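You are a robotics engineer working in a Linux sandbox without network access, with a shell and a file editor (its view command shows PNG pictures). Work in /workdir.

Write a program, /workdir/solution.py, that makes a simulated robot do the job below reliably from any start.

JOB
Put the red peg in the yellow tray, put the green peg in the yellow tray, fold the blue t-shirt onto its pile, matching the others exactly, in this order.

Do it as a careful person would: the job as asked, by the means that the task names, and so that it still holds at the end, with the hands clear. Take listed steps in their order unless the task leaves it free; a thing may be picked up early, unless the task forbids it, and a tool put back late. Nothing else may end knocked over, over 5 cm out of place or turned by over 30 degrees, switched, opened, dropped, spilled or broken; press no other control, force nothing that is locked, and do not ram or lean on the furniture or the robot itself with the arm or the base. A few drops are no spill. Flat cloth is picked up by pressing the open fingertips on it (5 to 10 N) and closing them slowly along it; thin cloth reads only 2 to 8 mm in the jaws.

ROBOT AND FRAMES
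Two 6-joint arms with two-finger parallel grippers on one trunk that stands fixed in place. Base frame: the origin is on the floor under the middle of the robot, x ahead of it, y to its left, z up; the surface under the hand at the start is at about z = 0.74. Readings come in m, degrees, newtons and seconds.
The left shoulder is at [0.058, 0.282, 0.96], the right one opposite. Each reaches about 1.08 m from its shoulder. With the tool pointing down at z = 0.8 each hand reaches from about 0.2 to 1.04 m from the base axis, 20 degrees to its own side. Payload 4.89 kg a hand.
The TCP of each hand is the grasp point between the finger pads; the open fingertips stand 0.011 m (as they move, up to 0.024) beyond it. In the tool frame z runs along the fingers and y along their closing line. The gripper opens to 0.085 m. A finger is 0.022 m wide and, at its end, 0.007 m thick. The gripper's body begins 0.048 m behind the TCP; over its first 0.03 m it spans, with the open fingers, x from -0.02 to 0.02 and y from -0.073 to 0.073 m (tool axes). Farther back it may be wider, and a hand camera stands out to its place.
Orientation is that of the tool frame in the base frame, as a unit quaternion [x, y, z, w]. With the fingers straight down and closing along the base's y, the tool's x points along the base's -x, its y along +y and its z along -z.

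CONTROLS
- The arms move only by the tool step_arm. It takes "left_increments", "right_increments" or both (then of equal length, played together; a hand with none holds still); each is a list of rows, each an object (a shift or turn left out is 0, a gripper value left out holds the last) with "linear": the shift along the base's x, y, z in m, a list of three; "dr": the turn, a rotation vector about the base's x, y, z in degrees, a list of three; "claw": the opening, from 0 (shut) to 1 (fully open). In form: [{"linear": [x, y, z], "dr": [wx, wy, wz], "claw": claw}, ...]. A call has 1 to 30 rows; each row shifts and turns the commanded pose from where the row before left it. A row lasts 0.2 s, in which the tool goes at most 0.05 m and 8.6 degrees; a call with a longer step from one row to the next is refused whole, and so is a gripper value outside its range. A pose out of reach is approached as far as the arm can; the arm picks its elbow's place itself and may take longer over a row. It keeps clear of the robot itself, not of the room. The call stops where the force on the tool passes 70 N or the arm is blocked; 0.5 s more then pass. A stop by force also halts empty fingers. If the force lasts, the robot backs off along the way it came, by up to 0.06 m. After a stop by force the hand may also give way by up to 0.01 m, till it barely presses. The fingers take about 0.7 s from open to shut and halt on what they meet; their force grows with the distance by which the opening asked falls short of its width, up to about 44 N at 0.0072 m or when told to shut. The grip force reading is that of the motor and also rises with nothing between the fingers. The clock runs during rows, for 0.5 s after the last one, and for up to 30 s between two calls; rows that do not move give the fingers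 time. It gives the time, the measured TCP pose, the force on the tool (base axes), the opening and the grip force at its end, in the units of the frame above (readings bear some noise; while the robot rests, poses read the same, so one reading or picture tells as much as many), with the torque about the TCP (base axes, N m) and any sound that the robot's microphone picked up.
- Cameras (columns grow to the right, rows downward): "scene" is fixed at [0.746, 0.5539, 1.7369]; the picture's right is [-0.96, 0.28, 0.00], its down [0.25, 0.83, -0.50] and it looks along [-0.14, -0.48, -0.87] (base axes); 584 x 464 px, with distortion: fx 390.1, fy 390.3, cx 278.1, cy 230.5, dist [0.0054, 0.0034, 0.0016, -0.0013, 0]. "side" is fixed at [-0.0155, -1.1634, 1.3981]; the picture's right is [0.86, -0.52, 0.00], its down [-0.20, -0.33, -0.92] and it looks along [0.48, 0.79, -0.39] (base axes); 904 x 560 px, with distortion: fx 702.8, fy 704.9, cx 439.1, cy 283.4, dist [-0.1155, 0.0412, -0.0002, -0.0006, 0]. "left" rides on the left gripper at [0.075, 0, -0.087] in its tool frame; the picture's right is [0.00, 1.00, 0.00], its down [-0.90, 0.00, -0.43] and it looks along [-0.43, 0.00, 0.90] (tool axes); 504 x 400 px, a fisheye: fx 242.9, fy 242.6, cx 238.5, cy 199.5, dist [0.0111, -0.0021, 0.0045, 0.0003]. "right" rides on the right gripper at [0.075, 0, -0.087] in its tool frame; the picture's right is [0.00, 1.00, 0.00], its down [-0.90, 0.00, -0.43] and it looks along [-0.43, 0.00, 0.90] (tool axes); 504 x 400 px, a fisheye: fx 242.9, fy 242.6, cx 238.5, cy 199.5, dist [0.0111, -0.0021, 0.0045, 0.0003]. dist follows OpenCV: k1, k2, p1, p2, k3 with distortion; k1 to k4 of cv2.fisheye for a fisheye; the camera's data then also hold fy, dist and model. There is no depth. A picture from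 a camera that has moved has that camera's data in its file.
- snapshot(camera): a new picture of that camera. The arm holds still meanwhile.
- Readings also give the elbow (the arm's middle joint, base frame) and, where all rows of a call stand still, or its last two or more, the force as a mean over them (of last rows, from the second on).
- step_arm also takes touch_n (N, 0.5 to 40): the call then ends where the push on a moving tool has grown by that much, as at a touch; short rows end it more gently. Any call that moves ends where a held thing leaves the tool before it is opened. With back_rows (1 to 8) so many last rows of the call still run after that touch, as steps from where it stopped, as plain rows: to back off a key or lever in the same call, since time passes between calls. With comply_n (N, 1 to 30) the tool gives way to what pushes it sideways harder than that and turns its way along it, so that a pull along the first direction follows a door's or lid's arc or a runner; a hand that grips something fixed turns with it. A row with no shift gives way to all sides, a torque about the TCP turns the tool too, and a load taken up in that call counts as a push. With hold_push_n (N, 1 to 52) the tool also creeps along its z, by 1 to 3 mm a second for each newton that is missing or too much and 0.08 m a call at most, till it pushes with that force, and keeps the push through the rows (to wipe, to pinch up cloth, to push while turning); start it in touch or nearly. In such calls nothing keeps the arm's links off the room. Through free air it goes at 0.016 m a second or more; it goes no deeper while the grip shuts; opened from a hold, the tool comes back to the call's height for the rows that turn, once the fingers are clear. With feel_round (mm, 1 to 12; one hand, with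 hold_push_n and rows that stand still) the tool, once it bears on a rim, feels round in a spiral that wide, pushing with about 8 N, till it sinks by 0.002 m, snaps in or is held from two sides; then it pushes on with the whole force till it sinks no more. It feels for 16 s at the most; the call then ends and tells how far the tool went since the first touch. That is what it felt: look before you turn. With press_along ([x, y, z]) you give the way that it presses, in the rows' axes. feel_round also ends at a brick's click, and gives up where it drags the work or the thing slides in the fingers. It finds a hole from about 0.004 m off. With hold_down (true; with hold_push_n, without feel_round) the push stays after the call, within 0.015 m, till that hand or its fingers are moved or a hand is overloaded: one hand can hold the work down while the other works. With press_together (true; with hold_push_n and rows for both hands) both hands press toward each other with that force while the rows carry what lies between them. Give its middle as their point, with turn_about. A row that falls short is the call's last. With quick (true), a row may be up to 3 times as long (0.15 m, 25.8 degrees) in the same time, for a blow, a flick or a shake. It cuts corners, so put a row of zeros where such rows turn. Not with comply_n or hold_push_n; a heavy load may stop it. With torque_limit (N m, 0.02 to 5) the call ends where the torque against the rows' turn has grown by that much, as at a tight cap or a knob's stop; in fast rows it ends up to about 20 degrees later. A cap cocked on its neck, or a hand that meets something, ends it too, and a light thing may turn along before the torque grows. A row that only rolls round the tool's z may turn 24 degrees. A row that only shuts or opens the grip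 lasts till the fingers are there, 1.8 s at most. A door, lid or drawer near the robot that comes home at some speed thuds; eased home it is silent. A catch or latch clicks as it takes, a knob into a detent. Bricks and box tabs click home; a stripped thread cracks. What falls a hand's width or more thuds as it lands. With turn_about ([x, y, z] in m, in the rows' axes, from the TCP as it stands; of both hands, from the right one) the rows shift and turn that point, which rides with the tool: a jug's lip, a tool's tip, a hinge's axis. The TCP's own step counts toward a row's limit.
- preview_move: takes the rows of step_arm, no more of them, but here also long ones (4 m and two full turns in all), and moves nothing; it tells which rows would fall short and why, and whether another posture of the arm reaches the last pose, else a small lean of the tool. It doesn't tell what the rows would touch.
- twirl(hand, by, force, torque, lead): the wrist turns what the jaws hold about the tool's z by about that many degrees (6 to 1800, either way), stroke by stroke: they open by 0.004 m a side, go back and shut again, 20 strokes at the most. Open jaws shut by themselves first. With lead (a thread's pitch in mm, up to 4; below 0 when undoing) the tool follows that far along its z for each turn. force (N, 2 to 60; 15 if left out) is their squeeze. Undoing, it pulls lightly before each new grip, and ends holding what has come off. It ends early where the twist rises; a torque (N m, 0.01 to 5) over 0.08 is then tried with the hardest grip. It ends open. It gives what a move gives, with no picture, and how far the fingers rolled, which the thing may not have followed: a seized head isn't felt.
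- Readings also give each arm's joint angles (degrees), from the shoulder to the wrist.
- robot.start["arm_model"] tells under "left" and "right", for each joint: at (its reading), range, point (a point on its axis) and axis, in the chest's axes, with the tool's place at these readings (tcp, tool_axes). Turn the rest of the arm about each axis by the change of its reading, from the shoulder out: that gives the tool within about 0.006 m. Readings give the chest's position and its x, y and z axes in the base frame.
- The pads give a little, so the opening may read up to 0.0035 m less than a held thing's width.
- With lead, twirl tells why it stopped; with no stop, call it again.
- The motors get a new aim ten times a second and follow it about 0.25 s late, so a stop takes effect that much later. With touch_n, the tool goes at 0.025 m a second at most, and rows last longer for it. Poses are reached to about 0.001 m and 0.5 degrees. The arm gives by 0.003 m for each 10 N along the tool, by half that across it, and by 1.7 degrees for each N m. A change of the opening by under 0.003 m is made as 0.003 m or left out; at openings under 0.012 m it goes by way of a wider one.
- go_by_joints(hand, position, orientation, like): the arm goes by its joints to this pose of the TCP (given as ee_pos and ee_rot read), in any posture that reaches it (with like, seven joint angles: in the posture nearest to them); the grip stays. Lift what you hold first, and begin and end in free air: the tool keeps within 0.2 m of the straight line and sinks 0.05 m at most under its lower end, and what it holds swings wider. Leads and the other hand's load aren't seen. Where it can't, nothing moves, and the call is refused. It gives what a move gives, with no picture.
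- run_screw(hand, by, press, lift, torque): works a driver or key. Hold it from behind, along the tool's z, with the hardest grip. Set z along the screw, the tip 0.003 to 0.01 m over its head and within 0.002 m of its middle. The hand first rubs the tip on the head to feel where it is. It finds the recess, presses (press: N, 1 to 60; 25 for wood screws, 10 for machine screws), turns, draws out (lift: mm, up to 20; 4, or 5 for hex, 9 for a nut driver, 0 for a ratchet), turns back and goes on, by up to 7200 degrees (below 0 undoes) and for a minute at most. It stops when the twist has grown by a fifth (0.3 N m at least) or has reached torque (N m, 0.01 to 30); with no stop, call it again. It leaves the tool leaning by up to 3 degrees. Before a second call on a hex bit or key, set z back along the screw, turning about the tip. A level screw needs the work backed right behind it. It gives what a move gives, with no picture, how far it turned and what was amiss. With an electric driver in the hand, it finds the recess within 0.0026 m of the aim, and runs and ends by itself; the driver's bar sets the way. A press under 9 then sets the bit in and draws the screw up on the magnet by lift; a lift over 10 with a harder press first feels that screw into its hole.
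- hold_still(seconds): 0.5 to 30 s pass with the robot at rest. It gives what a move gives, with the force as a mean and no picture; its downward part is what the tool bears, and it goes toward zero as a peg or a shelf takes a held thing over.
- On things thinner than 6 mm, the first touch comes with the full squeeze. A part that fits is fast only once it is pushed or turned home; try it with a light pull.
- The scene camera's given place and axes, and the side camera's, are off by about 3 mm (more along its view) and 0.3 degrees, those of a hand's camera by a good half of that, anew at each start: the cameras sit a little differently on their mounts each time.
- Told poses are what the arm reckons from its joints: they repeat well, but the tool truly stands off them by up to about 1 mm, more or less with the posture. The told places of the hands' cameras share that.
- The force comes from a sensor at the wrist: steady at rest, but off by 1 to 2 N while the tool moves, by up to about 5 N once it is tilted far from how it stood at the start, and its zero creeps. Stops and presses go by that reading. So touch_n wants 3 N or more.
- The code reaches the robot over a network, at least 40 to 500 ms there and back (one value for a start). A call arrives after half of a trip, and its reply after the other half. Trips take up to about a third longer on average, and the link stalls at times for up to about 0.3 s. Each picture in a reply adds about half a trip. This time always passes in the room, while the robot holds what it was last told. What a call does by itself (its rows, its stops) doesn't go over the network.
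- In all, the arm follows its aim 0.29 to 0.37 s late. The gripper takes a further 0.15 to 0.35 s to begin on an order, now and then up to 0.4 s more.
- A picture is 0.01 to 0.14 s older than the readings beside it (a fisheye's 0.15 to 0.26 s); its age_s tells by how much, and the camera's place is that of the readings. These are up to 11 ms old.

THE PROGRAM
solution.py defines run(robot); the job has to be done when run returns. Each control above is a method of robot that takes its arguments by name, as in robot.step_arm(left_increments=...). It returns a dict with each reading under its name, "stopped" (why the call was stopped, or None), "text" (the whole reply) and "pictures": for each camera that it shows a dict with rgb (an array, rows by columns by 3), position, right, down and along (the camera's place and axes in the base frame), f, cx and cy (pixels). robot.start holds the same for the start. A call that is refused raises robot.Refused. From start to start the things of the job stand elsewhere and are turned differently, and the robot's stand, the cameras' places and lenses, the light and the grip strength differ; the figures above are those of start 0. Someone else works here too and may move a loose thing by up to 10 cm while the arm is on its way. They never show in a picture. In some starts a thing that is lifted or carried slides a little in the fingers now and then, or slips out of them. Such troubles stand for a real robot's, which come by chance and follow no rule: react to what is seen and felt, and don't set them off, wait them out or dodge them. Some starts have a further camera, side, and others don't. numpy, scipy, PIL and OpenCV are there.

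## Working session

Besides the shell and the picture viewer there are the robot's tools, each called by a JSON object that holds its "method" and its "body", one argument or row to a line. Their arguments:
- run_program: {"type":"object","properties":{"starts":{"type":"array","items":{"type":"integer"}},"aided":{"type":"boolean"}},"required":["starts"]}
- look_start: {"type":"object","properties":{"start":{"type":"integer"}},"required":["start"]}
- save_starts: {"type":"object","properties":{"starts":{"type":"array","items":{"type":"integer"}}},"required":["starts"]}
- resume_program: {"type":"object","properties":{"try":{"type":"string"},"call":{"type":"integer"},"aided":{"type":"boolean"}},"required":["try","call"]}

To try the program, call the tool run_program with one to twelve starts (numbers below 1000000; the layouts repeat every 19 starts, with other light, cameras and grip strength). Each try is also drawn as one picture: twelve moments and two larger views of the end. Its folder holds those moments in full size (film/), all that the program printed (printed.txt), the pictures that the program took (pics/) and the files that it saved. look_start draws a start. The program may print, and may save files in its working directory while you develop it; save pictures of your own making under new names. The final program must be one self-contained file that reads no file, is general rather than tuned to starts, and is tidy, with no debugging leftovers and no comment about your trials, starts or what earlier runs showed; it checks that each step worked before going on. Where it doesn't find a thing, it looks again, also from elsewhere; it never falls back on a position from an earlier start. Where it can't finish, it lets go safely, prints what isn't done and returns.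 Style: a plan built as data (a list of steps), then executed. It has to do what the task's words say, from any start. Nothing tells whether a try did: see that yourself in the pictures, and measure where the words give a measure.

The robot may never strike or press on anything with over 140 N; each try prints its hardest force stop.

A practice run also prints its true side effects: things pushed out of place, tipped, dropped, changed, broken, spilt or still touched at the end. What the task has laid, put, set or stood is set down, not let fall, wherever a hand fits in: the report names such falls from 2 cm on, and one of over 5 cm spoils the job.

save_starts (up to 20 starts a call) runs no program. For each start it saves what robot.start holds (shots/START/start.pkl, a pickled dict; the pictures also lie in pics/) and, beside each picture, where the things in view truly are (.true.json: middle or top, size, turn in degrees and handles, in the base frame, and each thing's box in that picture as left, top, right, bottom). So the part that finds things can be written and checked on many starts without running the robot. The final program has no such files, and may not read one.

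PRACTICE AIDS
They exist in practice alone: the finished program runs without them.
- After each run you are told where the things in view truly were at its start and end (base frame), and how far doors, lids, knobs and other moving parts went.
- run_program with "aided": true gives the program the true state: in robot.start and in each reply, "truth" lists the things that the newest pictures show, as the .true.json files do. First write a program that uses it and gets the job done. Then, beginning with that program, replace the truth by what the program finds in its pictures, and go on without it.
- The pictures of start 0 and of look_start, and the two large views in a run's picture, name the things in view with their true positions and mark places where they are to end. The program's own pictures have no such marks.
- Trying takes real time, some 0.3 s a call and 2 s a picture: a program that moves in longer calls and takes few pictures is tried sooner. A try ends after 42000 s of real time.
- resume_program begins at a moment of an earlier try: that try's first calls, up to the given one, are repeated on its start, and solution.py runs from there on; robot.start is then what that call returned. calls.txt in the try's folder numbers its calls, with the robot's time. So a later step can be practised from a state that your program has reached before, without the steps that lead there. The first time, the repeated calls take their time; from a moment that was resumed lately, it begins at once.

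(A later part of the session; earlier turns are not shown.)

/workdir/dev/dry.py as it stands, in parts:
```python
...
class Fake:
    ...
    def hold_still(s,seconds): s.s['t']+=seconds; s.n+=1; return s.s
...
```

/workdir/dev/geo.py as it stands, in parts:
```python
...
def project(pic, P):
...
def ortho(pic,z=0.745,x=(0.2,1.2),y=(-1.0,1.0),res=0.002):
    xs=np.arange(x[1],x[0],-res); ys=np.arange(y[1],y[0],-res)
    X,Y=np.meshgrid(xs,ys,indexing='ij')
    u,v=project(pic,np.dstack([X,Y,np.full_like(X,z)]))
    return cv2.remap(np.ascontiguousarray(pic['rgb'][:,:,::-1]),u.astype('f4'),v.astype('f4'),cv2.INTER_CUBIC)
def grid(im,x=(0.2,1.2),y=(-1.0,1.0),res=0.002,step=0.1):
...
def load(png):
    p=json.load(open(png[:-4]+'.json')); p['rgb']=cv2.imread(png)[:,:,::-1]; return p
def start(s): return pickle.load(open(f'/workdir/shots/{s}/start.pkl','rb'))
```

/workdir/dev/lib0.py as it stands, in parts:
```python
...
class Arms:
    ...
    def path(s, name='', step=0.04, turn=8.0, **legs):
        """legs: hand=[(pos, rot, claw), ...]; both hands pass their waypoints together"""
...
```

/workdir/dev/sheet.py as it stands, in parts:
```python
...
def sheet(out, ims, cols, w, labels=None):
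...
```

View /workdir/tmp/a.png

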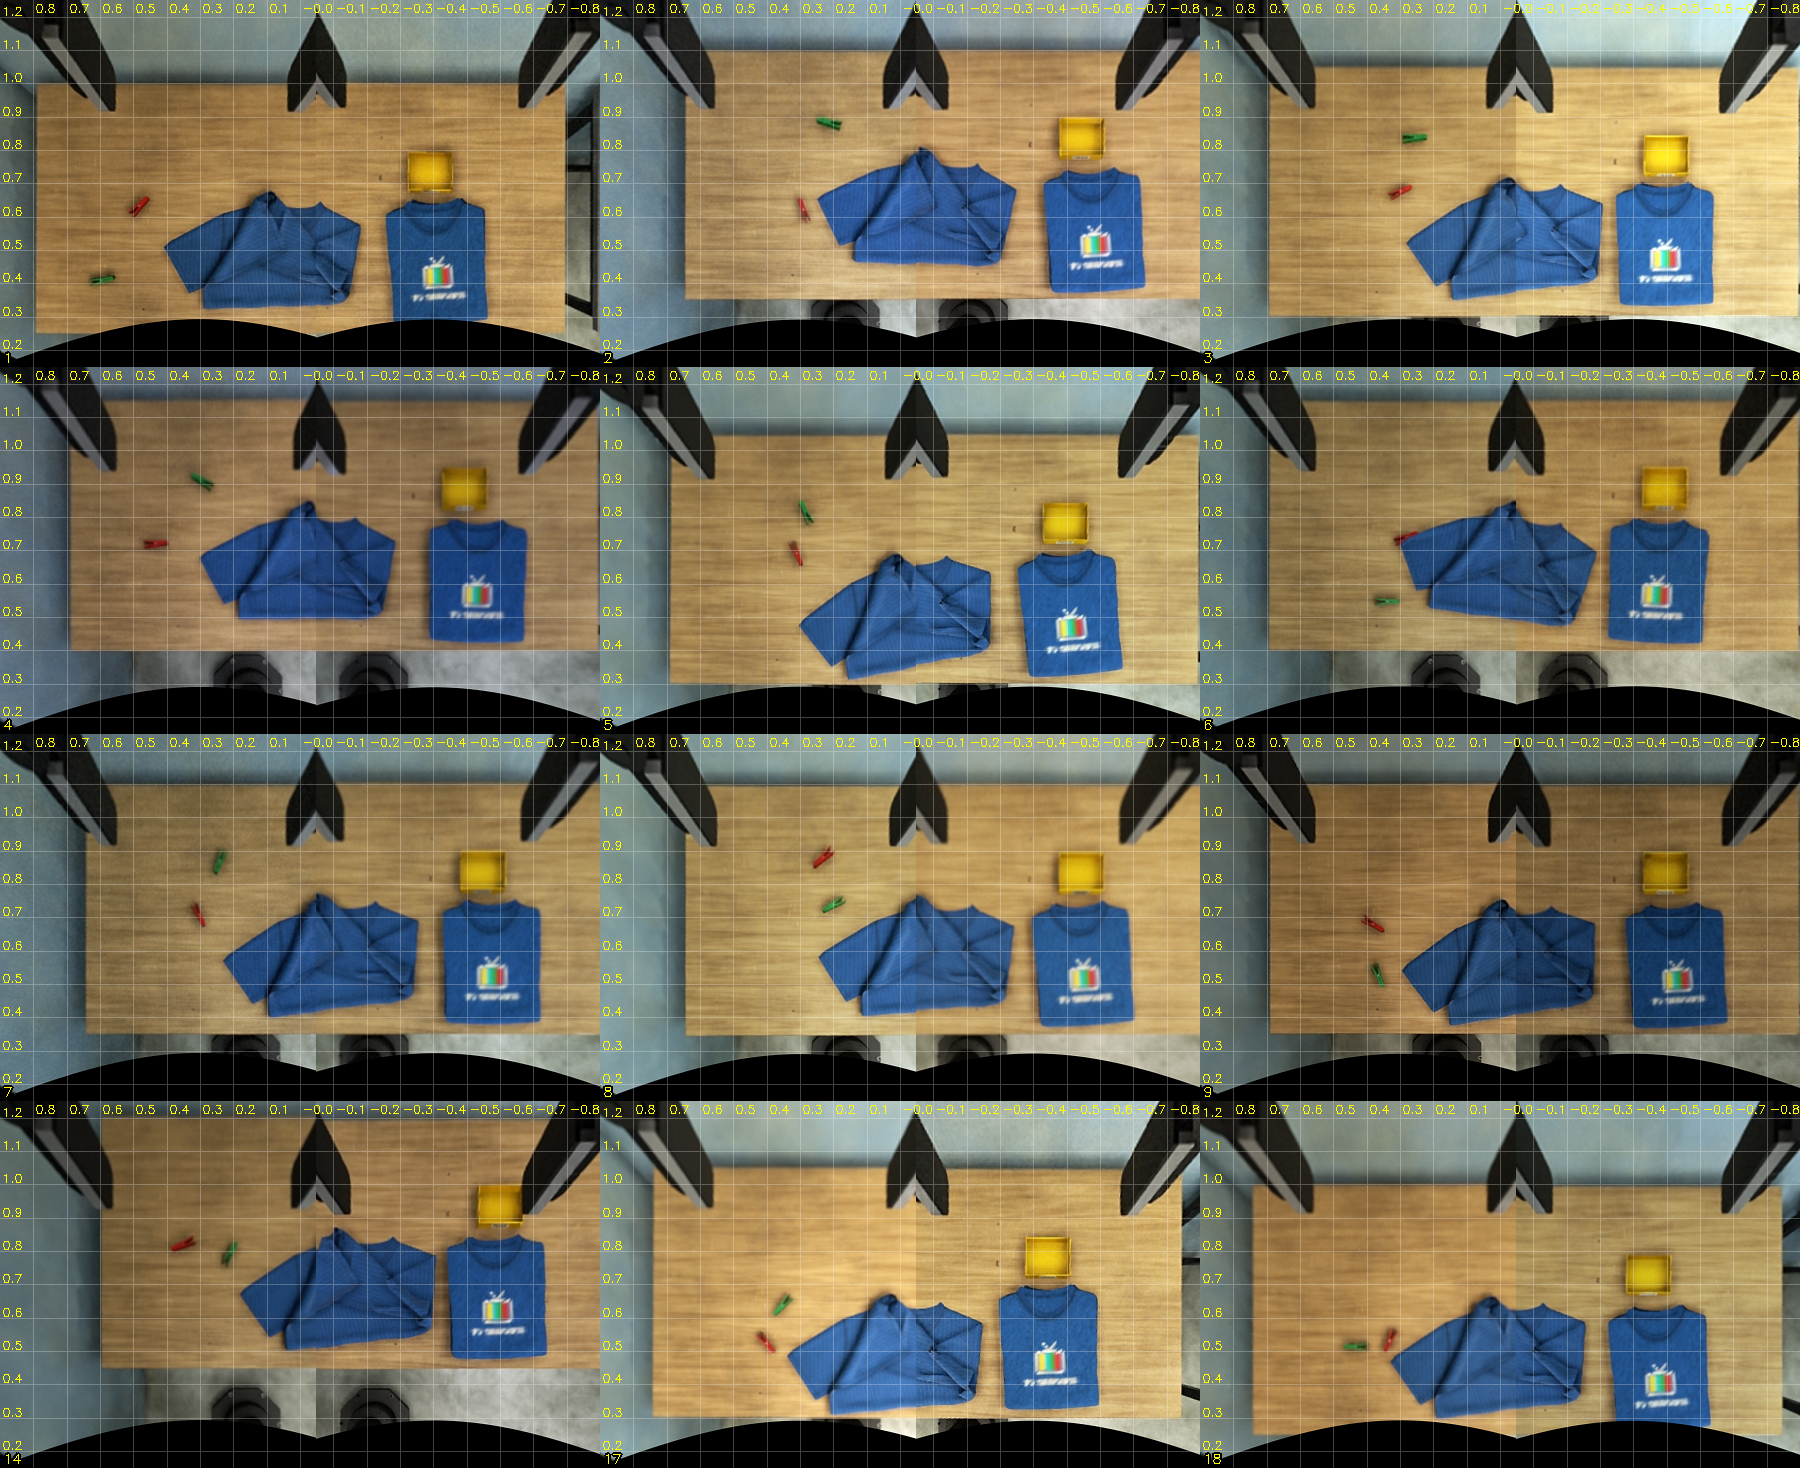

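```bash
cd /workdir; cp solution.py dev/e3_full.py; cat > solution.py <<'E'
import time, os
def run(robot):
    t=time.time(); robot.hold_still(seconds=8); print(round(t%10000), round(time.time()%10000), list(robot.start.keys())[-6:], list(robot.start.get('pictures',{})))
E
head -8 runs/003_start1/calls.txt | cut -c1-150
```

```text
1 2.9 s step_arm
2 3.1 s snapshot
3 3.4 s snapshot
4 5.8 s step_arm
5 6.0 s snapshot
6 6.3 s snapshot
```

{"method": "resume_program", "body": {
  "try": "003_start1",
  "call": 1,
  "aided": true
}}

```text
start 1: the program ran to its end; ended at 12 s after 1 calls; force stops 0; side effects: none; picture: runs/006_start1/film.png
truly, at the start (base frame, m): red peg middle [0.635, 0.483, 0.748], turned 136.0 degrees; peg tray top [0.73, -0.39, 0.744], turned -90.0 degrees; green peg middle [0.414, 0.593, 0.748], turned 102.0 degrees; blue t-shirt middle [0.478, 0.073, 0.749], its own corners (two of the hem, then the upper outer ends) [[0.502, 0.048, 0.767], [0.474, 0.169, 0.75], [0.518, -0.038, 0.771], [0.531, 0.392, 0.741]], the middle of its top edge [0.633, 0.021, 0.742], 44% lying open; yellow tray middle [0.73, -0.39, 0.755], turned -90.0 degrees; folded blue t-shirt middle [0.471, -0.409, 0.769], turned -87.0 degrees; folded blue t-shirt middle [0.488, -0.413, 0.749], turned -89.0 degrees
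truly, at the end (base frame, m): red peg middle [0.635, 0.483, 0.748], turned 136.0 degrees; peg tray top [0.73, -0.39, 0.744], turned -90.0 degrees; green peg middle [0.414, 0.593, 0.748], turned 102.0 degrees; blue t-shirt middle [0.478, 0.073, 0.749], its own corners (two of the hem, then the upper outer ends) [[0.502, 0.048, 0.767], [0.474, 0.169, 0.75], [0.518, -0.038, 0.771], [0.531, 0.392, 0.741]], the middle of its top edge [0.633, 0.021, 0.742], 44% lying open
733 753 ["right joints allow a turn about the tool's z of", 'chest position', 'chest axes', 'truth', 'pictures', 'arm_model'] []
```

{"method": "resume_program", "body": {
  "try": "003_start2",
  "call": 1,
  "aided": true
}}

```text
start 2: the program ran to its end; ended at 11 s after 1 calls; force stops 0; side effects: none; picture: runs/007_start2/film.png
truly, at the start (base frame, m): red peg middle [0.622, 0.29, 0.748], turned -162.0 degrees; peg tray top [0.83, -0.54, 0.744], turned -90.0 degrees; green peg middle [0.883, 0.214, 0.748], turned -105.0 degrees; blue t-shirt middle [0.601, -0.088, 0.749], its own corners (two of the hem, then the upper outer ends) [[0.623, -0.114, 0.767], [0.602, 0.009, 0.75], [0.634, -0.201, 0.771], [0.672, 0.227, 0.741]], the middle of its top edge [0.751, -0.149, 0.742], 43% lying open; folded blue t-shirt middle [0.56, -0.574, 0.769], turned -86.0 degrees; folded blue t-shirt middle [0.576, -0.578, 0.749], turned -89.0 degrees; yellow tray middle [0.83, -0.54, 0.755], turned -90.0 degrees
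truly, at the end (base frame, m): red peg middle [0.622, 0.29, 0.748], turned -162.0 degrees; peg tray top [0.83, -0.54, 0.744], turned -90.0 degrees; green peg middle [0.883, 0.214, 0.748], turned -105.0 degrees; blue t-shirt middle [0.601, -0.088, 0.749], its own corners (two of the hem, then the upper outer ends) [[0.623, -0.114, 0.767], [0.602, 0.009, 0.75], [0.634, -0.201, 0.771], [0.672, 0.227, 0.741]], the middle of its top edge [0.751, -0.149, 0.742], 43% lying open
834 860 ["right joints allow a turn about the tool's z of", 'chest position', 'chest axes', 'truth', 'pictures', 'arm_model'] []
```

```bash
cd /workdir; cat > tmp/v3.py <<'E'
import sys; sys.path.insert(0,'dev')
from geo import *; from sheet import sheet
ks=[1,4,9,17]
sheet('tmp/a.png',[cv2.imread(f'runs/003_start{k}/pics/{n}.png') for k in ks for n in ('002_left','003_right','006_left')],3,504)
for k in [1,2,3,4,5,6,7,8,9,14,17,18]:
    tr={}
    for c in ('scene','side','left','right'):
        for t in json.load(open(f'shots/{k}/pics/000_{c}.true.json'))['things']: tr[t['name']]=t
    L=load(f'runs/003_start{k}/pics/002_left.png'); R=load(f'runs/003_start{k}/pics/003_right.png')
    def px(p,P):
        u,v=project(p,P); u,v=int(round(float(u))),int(round(float(v))); return p['rgb'][v-1:v+2,u-1:u+2].reshape(-1,3).mean(0).round().astype(int).tolist()
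    T=np.array(tr['peg tray']['top']); X0=T[0]-.48; YL=T[1]+1.19
    print(k,'red',px(L,tr['red peg']['centre']),'grn',px(L,tr['green peg']['centre']),'tray',px(R,T),'wood',px(R,[X0+.55,-.2,.74]),'blue',px(L,np.array(tr['blue t-shirt']['own_corners'][3])+[0,-.05,0]),'wall',px(R,[X0+.75,-.4,.8]),px(L,[X0+.3,YL+.02,.76]))
print(json.load(open('runs/003_start1/pics/002_left.json')))
E
python3 tmp/v3.py
```

```text
[ WARN:0@0.042] global loadsave.cpp:275 findDecoder imread_('runs/003_start4/pics/006_left.png'): can't open/read file: check file path/integrity
Traceback (most recent call last):
  File "/workdir/tmp/v3.py", line 4, in <module>
    sheet('tmp/a.png',[cv2.imread(f'runs/003_start{k}/pics/{n}.png') for k in ks for n in ('002_left','003_right','006_left')],3,504)
    ~~~~~^^^^^^^^^^^^^^^^^^^^^^^^^^^^^^^^^^^^^^^^^^^^^^^^^^^^^^^^^^^^^^^^^^^^^^^^^^^^^^^^^^^^^^^^^^^^^^^^^^^^^^^^^^^^^^^^^^^^^^^^^^^^
  File "/workdir/dev/sheet.py", line 7, in sheet
    k=min(w/im.shape[1],h/im.shape[0]); r=cv2.resize(im,None,fx=k,fy=k,interpolation=cv2.INTER_AREA if k<1 else cv2.INTER_CUBIC)[:h,:w]
            ^^^^^^^^
AttributeError: 'NoneType' object has no attribute 'shape'
```

View /workdir/tmp/a.png

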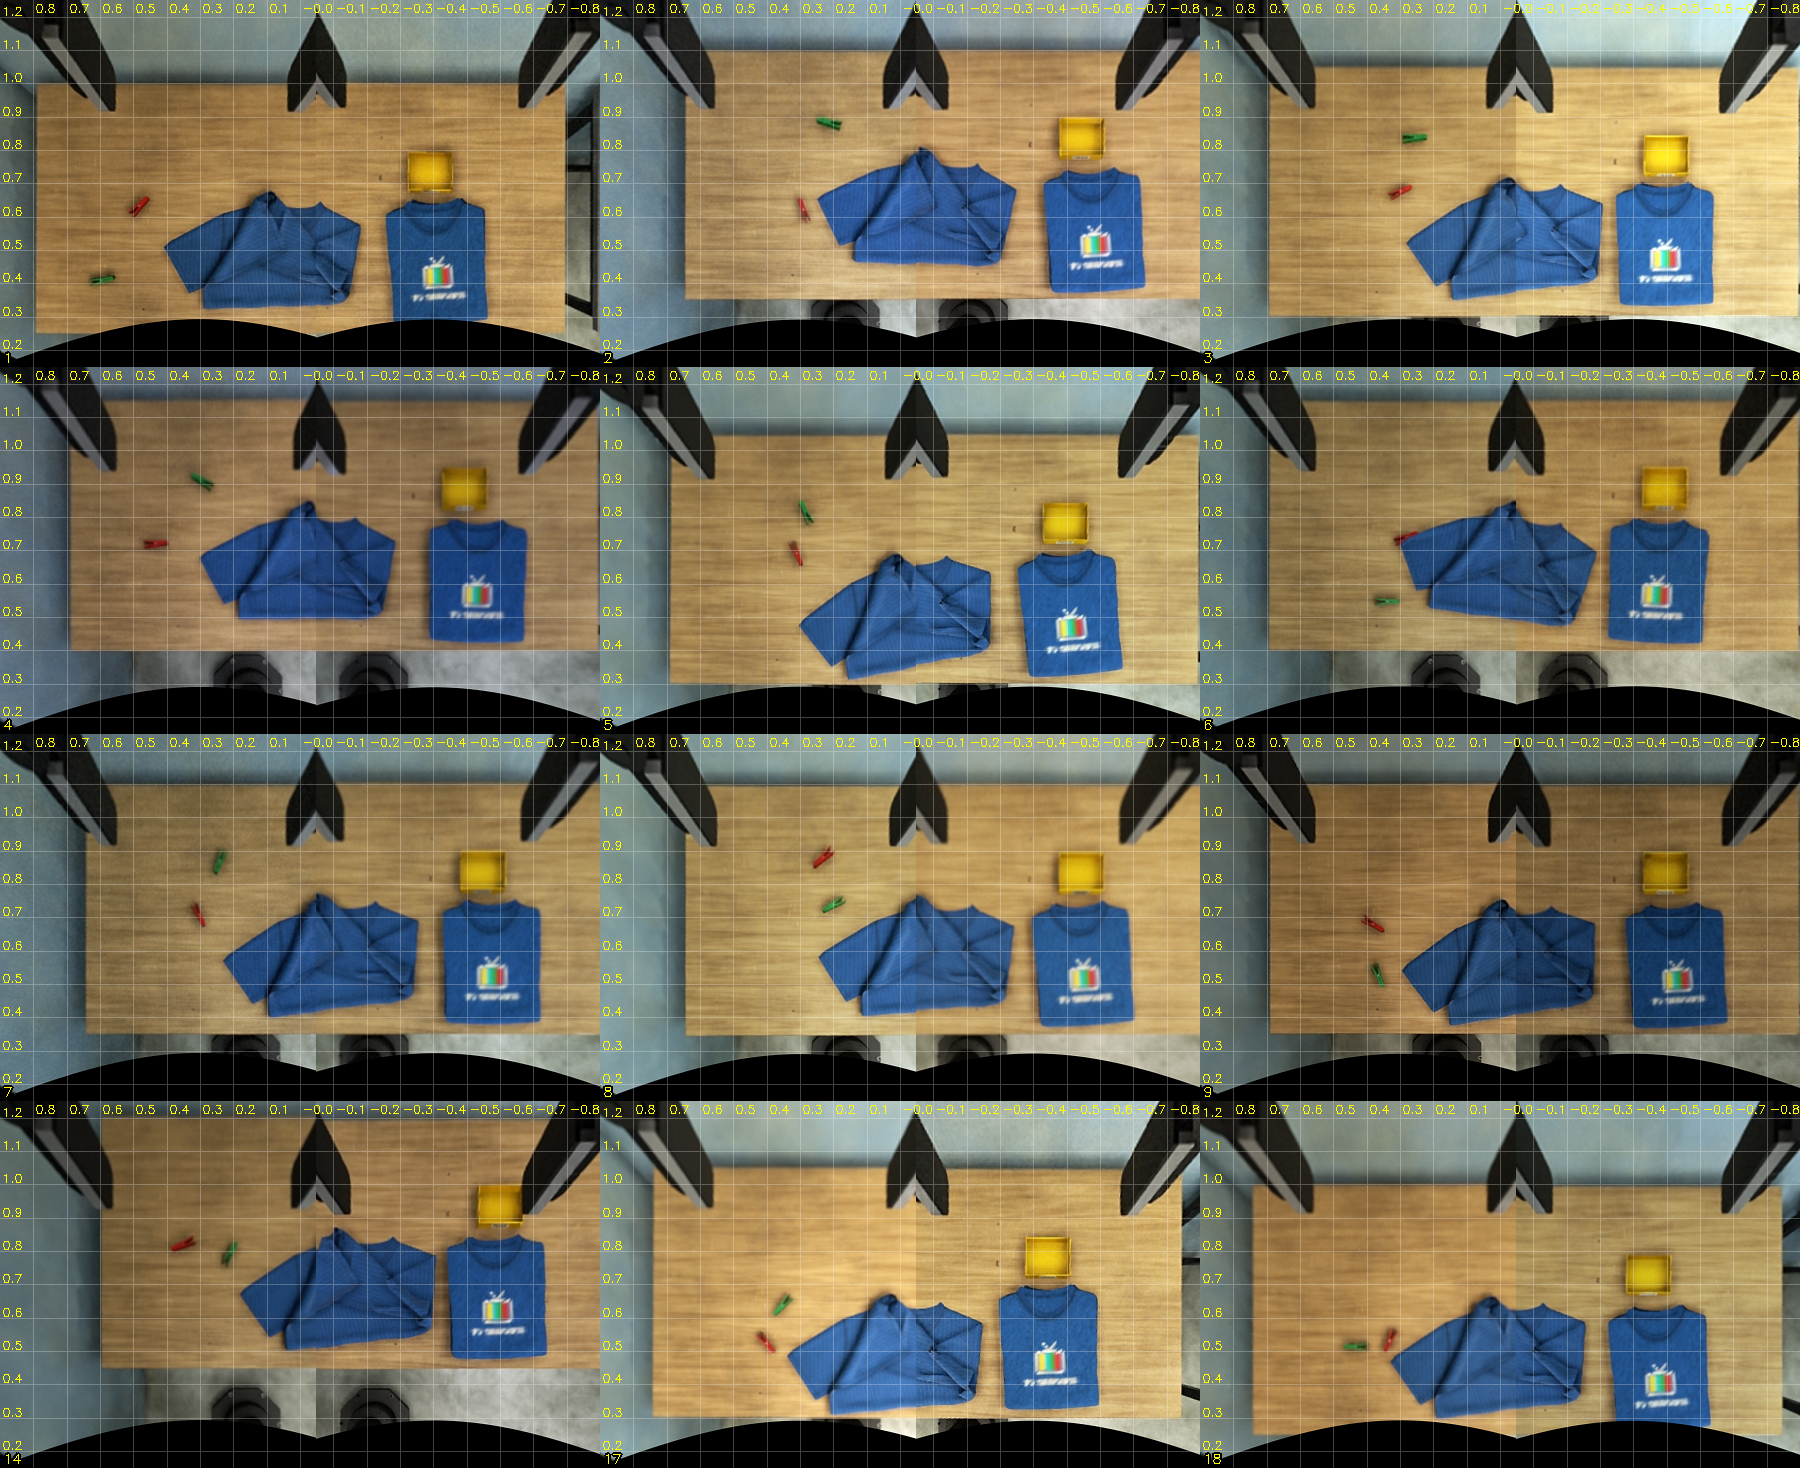

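```bash
cd /workdir; sed -i "s/ks=\[1,4,9,17\]/ks=[9,17]/; s/'006_left')/'007_right')/" tmp/v3.py; ls runs/003_start9/pics runs/003_start17/pics | grep png | tr '\n' ' '; sed -i "s/sheet('tmp\/a.png'.*/import glob; sheet('tmp\/a.png',[cv2.imread(f) for k in ks for f in sorted(glob.glob(f'runs\/003_start{k}\/pics\/00[2-9]*png'))[:3]],3,504)/" tmp/v3.py; python3 tmp/v3.py
```

```text
000_left.png 000_right.png 000_scene.png 000_side.png 002_left.png 003_right.png 006_left.png 007_right.png 000_left.png 000_right.png 000_scene.png 000_side.png 002_left.png 003_right.png 006_left.png 007_right.png 1 red [152, 54, 41] grn [50, 108, 52] tray [231, 187, 19] wood [172, 133, 75] blue [33, 67, 104] wall [124, 138, 129] [76, 90, 90]
2 red [189, 96, 90] grn [52, 128, 68] tray [243, 202, 24] wood [194, 154, 99] blue [47, 91, 159] wall [138, 151, 152] [75, 94, 107]
3 red [184, 76, 63] grn [58, 124, 61] tray [255, 239, 34] wood [225, 194, 123] blue [51, 93, 145] wall [181, 203, 197] [86, 102, 102]
4 red [120, 35, 31] grn [29, 67, 28] tray [185, 150, 14] wood [139, 112, 76] blue [33, 68, 125] wall [98, 114, 123] [66, 81, 94]
5 red [159, 66, 51] grn [50, 114, 56] tray [232, 206, 25] wood [185, 156, 98] blue [42, 83, 136] wall [144, 167, 165] [83, 102, 106]
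6 red [106, 44, 49] grn [84, 141, 90] tray [210, 174, 12] wood [162, 129, 76] blue [38, 76, 124] wall [130, 142, 133] [68, 86, 91]
7 red [131, 47, 38] grn [43, 106, 53] tray [210, 177, 17] wood [161, 132, 81] blue [31, 69, 120] wall [109, 127, 125] [61, 80, 87]
8 red [169, 55, 41] grn [84, 151, 79] tray [232, 198, 20] wood [195, 161, 96] blue [49, 95, 153] wall [146, 156, 145] [76, 96, 99]
9 red [130, 48, 38] grn [73, 117, 69] tray [171, 137, 9] wood [123, 95, 58] blue [32, 64, 103] wall [93, 106, 101] [64, 77, 77]
14 red [123, 30, 24] grn [42, 89, 44] tray [211, 168, 13] wood [163, 128, 81] blue [31, 65, 109] wall [119, 134, 136] [43, 56, 59]
17 red [210, 97, 83] grn [96, 171, 94] tray [242, 210, 26] wood [199, 165, 101] blue [58, 105, 165] wall [165, 179, 165] [105, 123, 126]
18 red [184, 92, 78] grn [73, 120, 61] tray [212, 189, 21] wood [170, 146, 92] blue [45, 82, 126] wall [137, 157, 151] [83, 95, 94]
{'position': [0.5254, 0.2997, 1.3372], 'right': [0.001, 1.0, 0.0003], 'down': [0.9024, -0.001, 0.4309], 'along': [0.4309, -0.0001, -0.9024], 'f': 242.9, 'cx': 238.5, 'cy': 199.5, 'fy': 242.6, 'dist': [0.0111, -0.0021, 0.0045, 0.0003], 'model': 'fisheye', 'age_s': 0.174}
```

View /workdir/tmp/a.png

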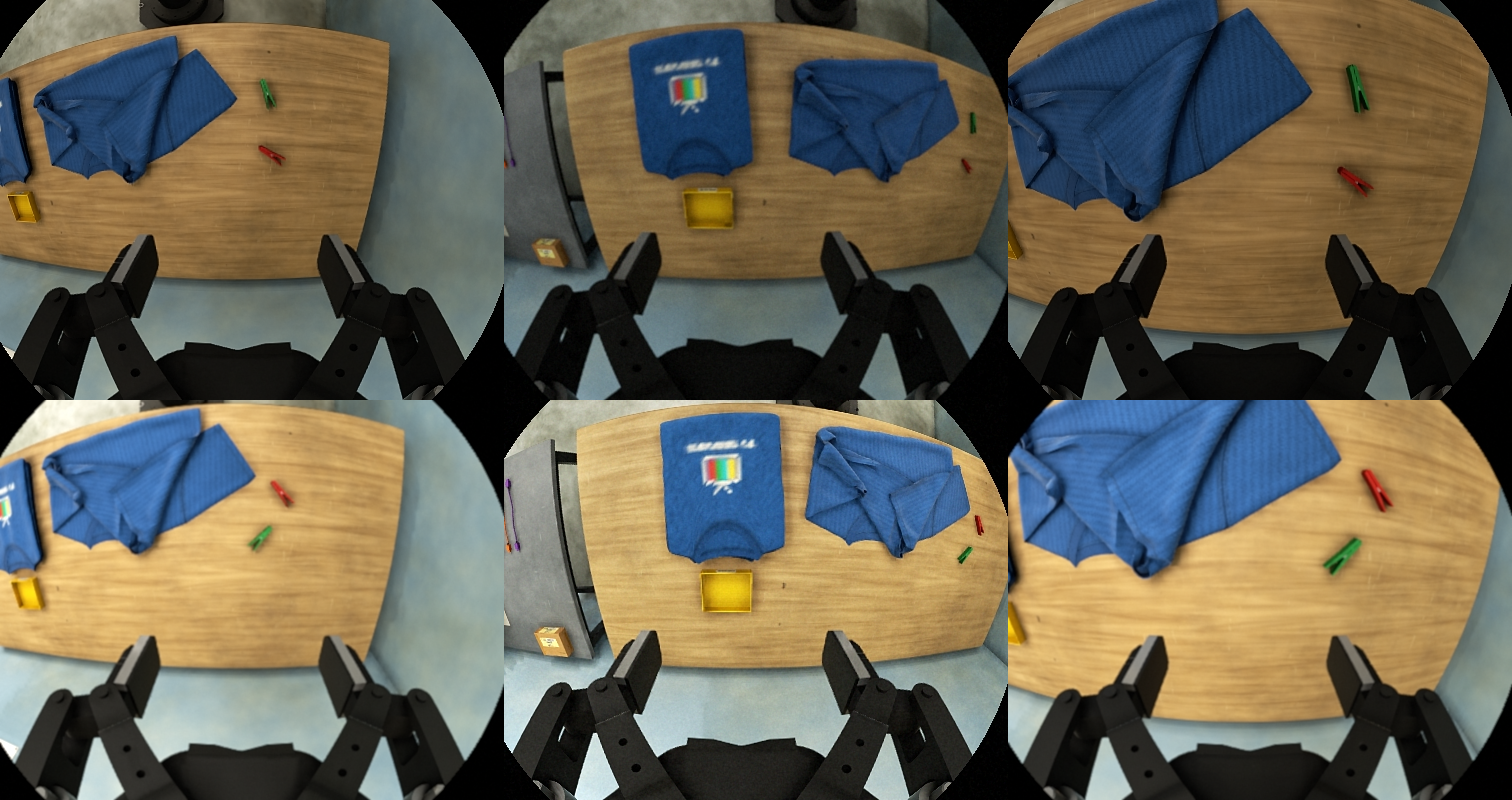

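```bash
cd /workdir
cat > tmp/v4.py <<'E'
import sys; sys.path.insert(0,'dev')
from geo import *; from sheet import sheet
ims=[]
p=load('runs/003_start6/pics/006_left.png'); b=dict(x=(0.62,0.84),y=(0.2,0.42),res=0.0005)
ims.append(grid(ortho(p,0.748,**b),step=0.05,**b))
p=load('runs/003_start17/pics/006_left.png'); b=dict(x=(0.47,0.69),y=(0.33,0.55),res=0.0005)
ims.append(grid(ortho(p,0.748,**b),step=0.05,**b))
sheet('tmp/a.png',ims,2,440)
for k in range(19):
    tr=[]
    for c in ('scene','side','left','right'): tr+=json.load(open(f'shots/{k}/pics/000_{c}.true.json'))['things']
    g=lambda n:[t for t in tr if t['name']==n]
    T=g('peg tray')[0]['top']; pile=max(g('folded blue t-shirt'),key=lambda t:t['centre'][2]); sh=g('blue t-shirt')[0]
    print(k,'X0 %.2f YL %.2f'%(T[0]-.48,T[1]+1.19),'pile',pile['centre'],pile['yaw']+90,'red',[t['centre'][:2] for t in g('red peg')[:1]],'grn',[t['centre'][:2] for t in g('green peg')[:1]],'tipA',sh['own_corners'][3][:2], start(k)['left_ee_pos'][0])
E
python3 tmp/v4.py
```

```text
Traceback (most recent call last):
  File "/workdir/tmp/v4.py", line 4, in <module>
    p=load('runs/003_start6/pics/006_left.png'); b=dict(x=(0.62,0.84),y=(0.2,0.42),res=0.0005)
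  File "/workdir/dev/geo.py", line 32, in load
    p=json.load(open(png[:-4]+'.json')); p['rgb']=cv2.imread(png)[:,:,::-1]; return p
                ~~~~^^^^^^^^^^^^^^^^^^
FileNotFoundError: [Errno 2] No such file or directory: 'runs/003_start6/pics/006_left.json'
```

View /workdir/tmp/a.png

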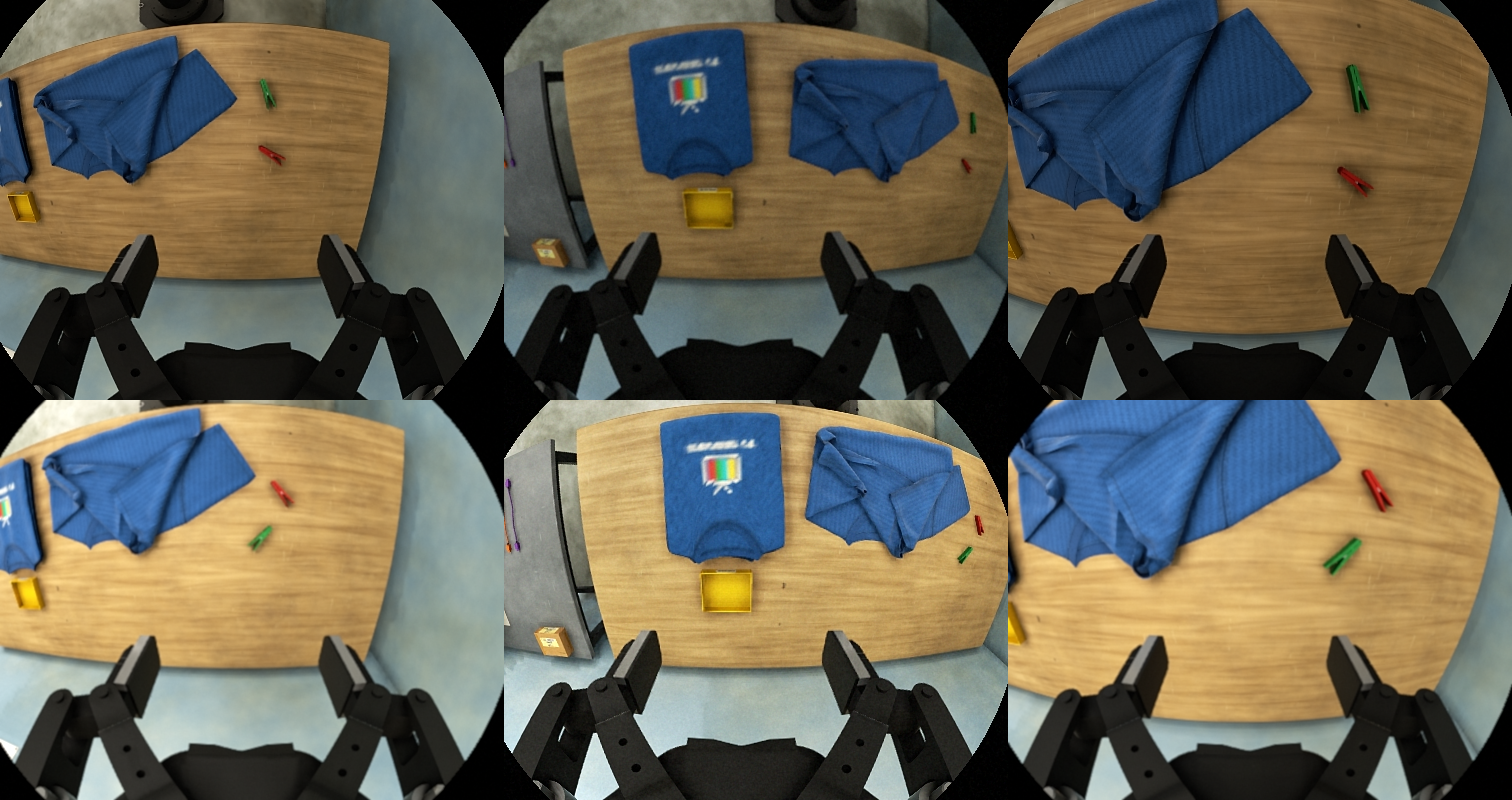

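```bash
cd /workdir; rm -f tmp/a.png; f=$(ls runs/003_start6/pics/*_left.png | tail -1); sed -i "s#runs/003_start6/pics/006_left.png#$f#" tmp/v4.py; python3 tmp/v4.py
```

```text
0 X0 0.30 YL 0.75 pile [0.514, -0.444, 0.769] 2.0 red [[0.707, 0.401]] grn [[0.77, 0.426]] tipA [0.55, 0.338] 0.5833
1 X0 0.25 YL 0.80 pile [0.471, -0.409, 0.769] 3.0 red [[0.635, 0.483]] grn [[0.414, 0.593]] tipA [0.531, 0.392] 0.5542
2 X0 0.35 YL 0.65 pile [0.56, -0.574, 0.769] 4.0 red [[0.622, 0.29]] grn [[0.883, 0.214]] tipA [0.672, 0.227] 0.6604
3 X0 0.30 YL 0.70 pile [0.522, -0.486, 0.769] 1.0 red [[0.677, 0.299]] grn [[0.838, 0.257]] tipA [0.543, 0.265] 0.6826
4 X0 0.40 YL 0.70 pile [0.611, -0.525, 0.769] -1.0 red [[0.721, 0.437]] grn [[0.907, 0.302]] tipA [0.698, 0.289] 0.614
5 X0 0.30 YL 0.70 pile [0.517, -0.503, 0.769] 5.0 red [[0.693, 0.313]] grn [[0.818, 0.288]] tipA [0.5, 0.29] 0.5296
6 X0 0.40 YL 0.70 pile [0.612, -0.467, 0.769] -2.0 red [[0.74, 0.283]] grn [[0.548, 0.339]] tipA [0.735, 0.278] 0.5288
7 X0 0.35 YL 0.65 pile [0.569, -0.564, 0.769] 1.0 red [[0.708, 0.305]] grn [[0.868, 0.243]] tipA [0.593, 0.215] 0.4187
8 X0 0.35 YL 0.65 pile [0.564, -0.543, 0.769] 4.0 red [[0.882, 0.234]] grn [[0.742, 0.202]] tipA [0.606, 0.228] 0.6126
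9 X0 0.35 YL 0.70 pile [0.56, -0.519, 0.769] 3.0 red [[0.679, 0.383]] grn [[0.528, 0.368]] tipA [0.562, 0.282] 0.6709
10 X0 0.35 YL 0.75 pile [0.57, -0.424, 0.769] 2.0 red [[0.671, 0.507]] grn [[0.694, 0.271]] tipA [0.573, 0.315] 0.5623
11 X0 0.30 YL 0.70 pile [0.513, -0.527, 0.769] 1.0 red [[0.466, 0.327]] grn [[0.744, 0.33]] tipA [0.646, 0.28] 0.5207
12 X0 0.30 YL 0.75 pile [0.508, -0.448, 0.769] 0.0 red [[0.496, 0.402]] grn [[0.67, 0.395]] tipA [0.543, 0.315] 0.6293
13 X0 0.35 YL 0.60 pile [0.572, -0.586, 0.769] 1.0 red [[0.645, 0.343]] grn [[0.756, 0.233]] tipA [0.577, 0.171] 0.6236
14 X0 0.45 YL 0.60 pile [0.664, -0.576, 0.769] 2.0 red [[0.818, 0.352]] grn [[0.791, 0.211]] tipA [0.693, 0.165] 0.6528Traceback (most recent call last):
  File "/workdir/tmp/v4.py", line 13, in <module>
    T=g('peg tray')[0]['top']; pile=max(g('folded blue t-shirt'),key=lambda t:t['centre'][2]); sh=g('blue t-shirt')[0]
                                    ~~~^^^^^^^^^^^^^^^^^^^^^^^^^^^^^^^^^^^^^^^^^^^^^^^^^^^^^^
ValueError: max() iterable argument is empty
```

View /workdir/tmp/a.png

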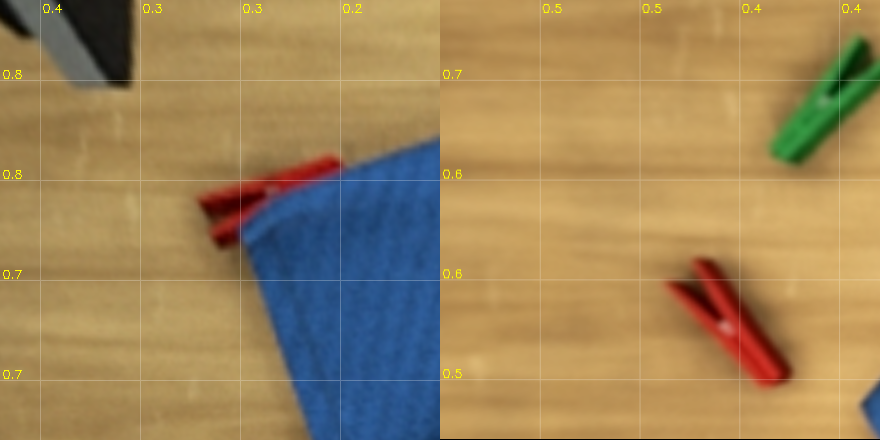

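```bash
cd /workdir; grep -A2 -E "^\[(lay|open|up)\]|SHORT" runs/005_start0/log.txt | grep -v "  T " | cut -c1-200 | head -30; python3 - <<'E'
import sys; sys.path.insert(0,'dev')
from geo import *
s=start(0); print([ (j['at'],j['range']) for j in s['arm_model']['left']['joints']] if 'joints' in s['arm_model']['left'] else s['arm_model']['left'].keys()); print(list(s.keys()))
import numpy as np
for k in range(19):
    s=start(k); print(k,s['left_ee_pos'],s['right_ee_pos'],np.round(s['left_ee_rot'],2),np.round(s['right_ee_rot'],2), {c:(p['rgb'].shape[:2],round(p['f'])) for c,p in s['pictures'].items() if c in('left','right')}) if k in (0,1,2,5,7,13,15,16) else None
E
```

```text
[lay] t=19.3 wall=137.5 stop=None pics=[]
     l [0.6304, 0.3815, 1.4742] F [2.1, -2.4, 0.2] w 0.0032 ff 43.7
     r [0.3958, 0.2097, 1.4769] F [1.1, 1.6, -1.0] w 0.0036 ff 34.9
--
[lay] t=21.3 wall=85.0 stop=None pics=[]
     l [0.6729, 0.2788, 1.3141] F [2.3, -0.9, 0.1] w 0.0032 ff 44.1
     r [0.4391, 0.1074, 1.3164] F [0.7, 2.0, 0.2] w 0.0036 ff 35.0
--
[open] t=23.2 wall=75.9 stop=None pics=[]
     l [0.6729, 0.2791, 1.3139] F [2.8, -0.8, 0.8] w 0.0424 ff 0.0
     r [0.4391, 0.1077, 1.3165] F [0.6, 2.3, 1.0] w 0.0424 ff 0.0
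--
[up] t=25.5 wall=59.7 stop=None pics=[]
     l [0.5776, 0.439, 1.5576] F [1.6, -1.5, 0.1] w 0.0848 ff 0.0
     r [0.4491, 0.1419, 1.5525] F [0.8, 0.6, 0.6] w 0.0848 ff 0.0
dict_keys(['at', 'range', 'point', 'axis', 'slides', 'tcp', 'tool_axes'])
['stopped', 'text', 't', 'left_ee_pos', 'left_ee_rot', 'left_ft_force', 'left_wrist_torque', 'left_grip_width', 'left_finger_force', 'left_joint angles', 'left_elbow', 'right_ee_pos', 'right_ee_rot', 'right_ft_force', 'right_wrist_torque', 'right_grip_width', 'right_finger_force', 'right_joint angles', 'right_elbow', 'chest position', 'chest axes', 'pictures', 'arm_model']
0 [0.5833, 0.2762, 1.0553] [0.5493, -0.1131, 0.9994] [-0.  1. -0.  0.] [0. 1. 0. 0.] {'right': ((400, 504), 243), 'left': ((400, 504), 243)}
1 [0.5542, 0.4231, 1.0335] [0.6349, -0.1128, 1.0017] [0. 1. 0. 0.] [0. 1. 0. 0.] {'right': ((400, 504), 243), 'left': ((400, 504), 243)}
2 [0.6604, 0.2168, 1.0445] [0.6306, -0.4029, 0.9814] [0. 1. 0. 0.] [-0.  1.  0.  0.] {'right': ((400, 504), 243), 'left': ((400, 504), 243)}
5 [0.5296, 0.1836, 1.0345] [0.5749, -0.2494, 1.0378] [0. 1. 0. 0.] [0. 1. 0. 0.] {'right': ((400, 504), 243), 'left': ((400, 504), 243)}
7 [0.4187, 0.592, 0.9974] [0.5624, -0.2825, 1.0122] [0. 1. 0. 0.] [0. 1. 0. 0.] {'right': ((400, 504), 243), 'left': ((400, 504), 243)}
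13 [0.6236, 0.166, 1.0386] [0.6751, -0.3368, 0.9975] [0. 1. 0. 0.] [0. 1. 0. 0.] {'right': ((400, 504), 243), 'left': ((400, 504), 243)}
15 [0.6049, 0.2688, 1.0054] [0.5405, -0.1492, 1.0598] [0. 1. 0. 0.] [0. 1. 0. 0.] {'right': ((400, 504), 243), 'left': ((400, 504), 243)}
16 [0.6354, 0.3021, 1.0165] [0.6886, -0.3503, 1.0431] [0. 1. 0. 0.] [-0.  1. -0.  0.] {'right': ((400, 504), 243), 'left': ((400, 504), 243)}
```

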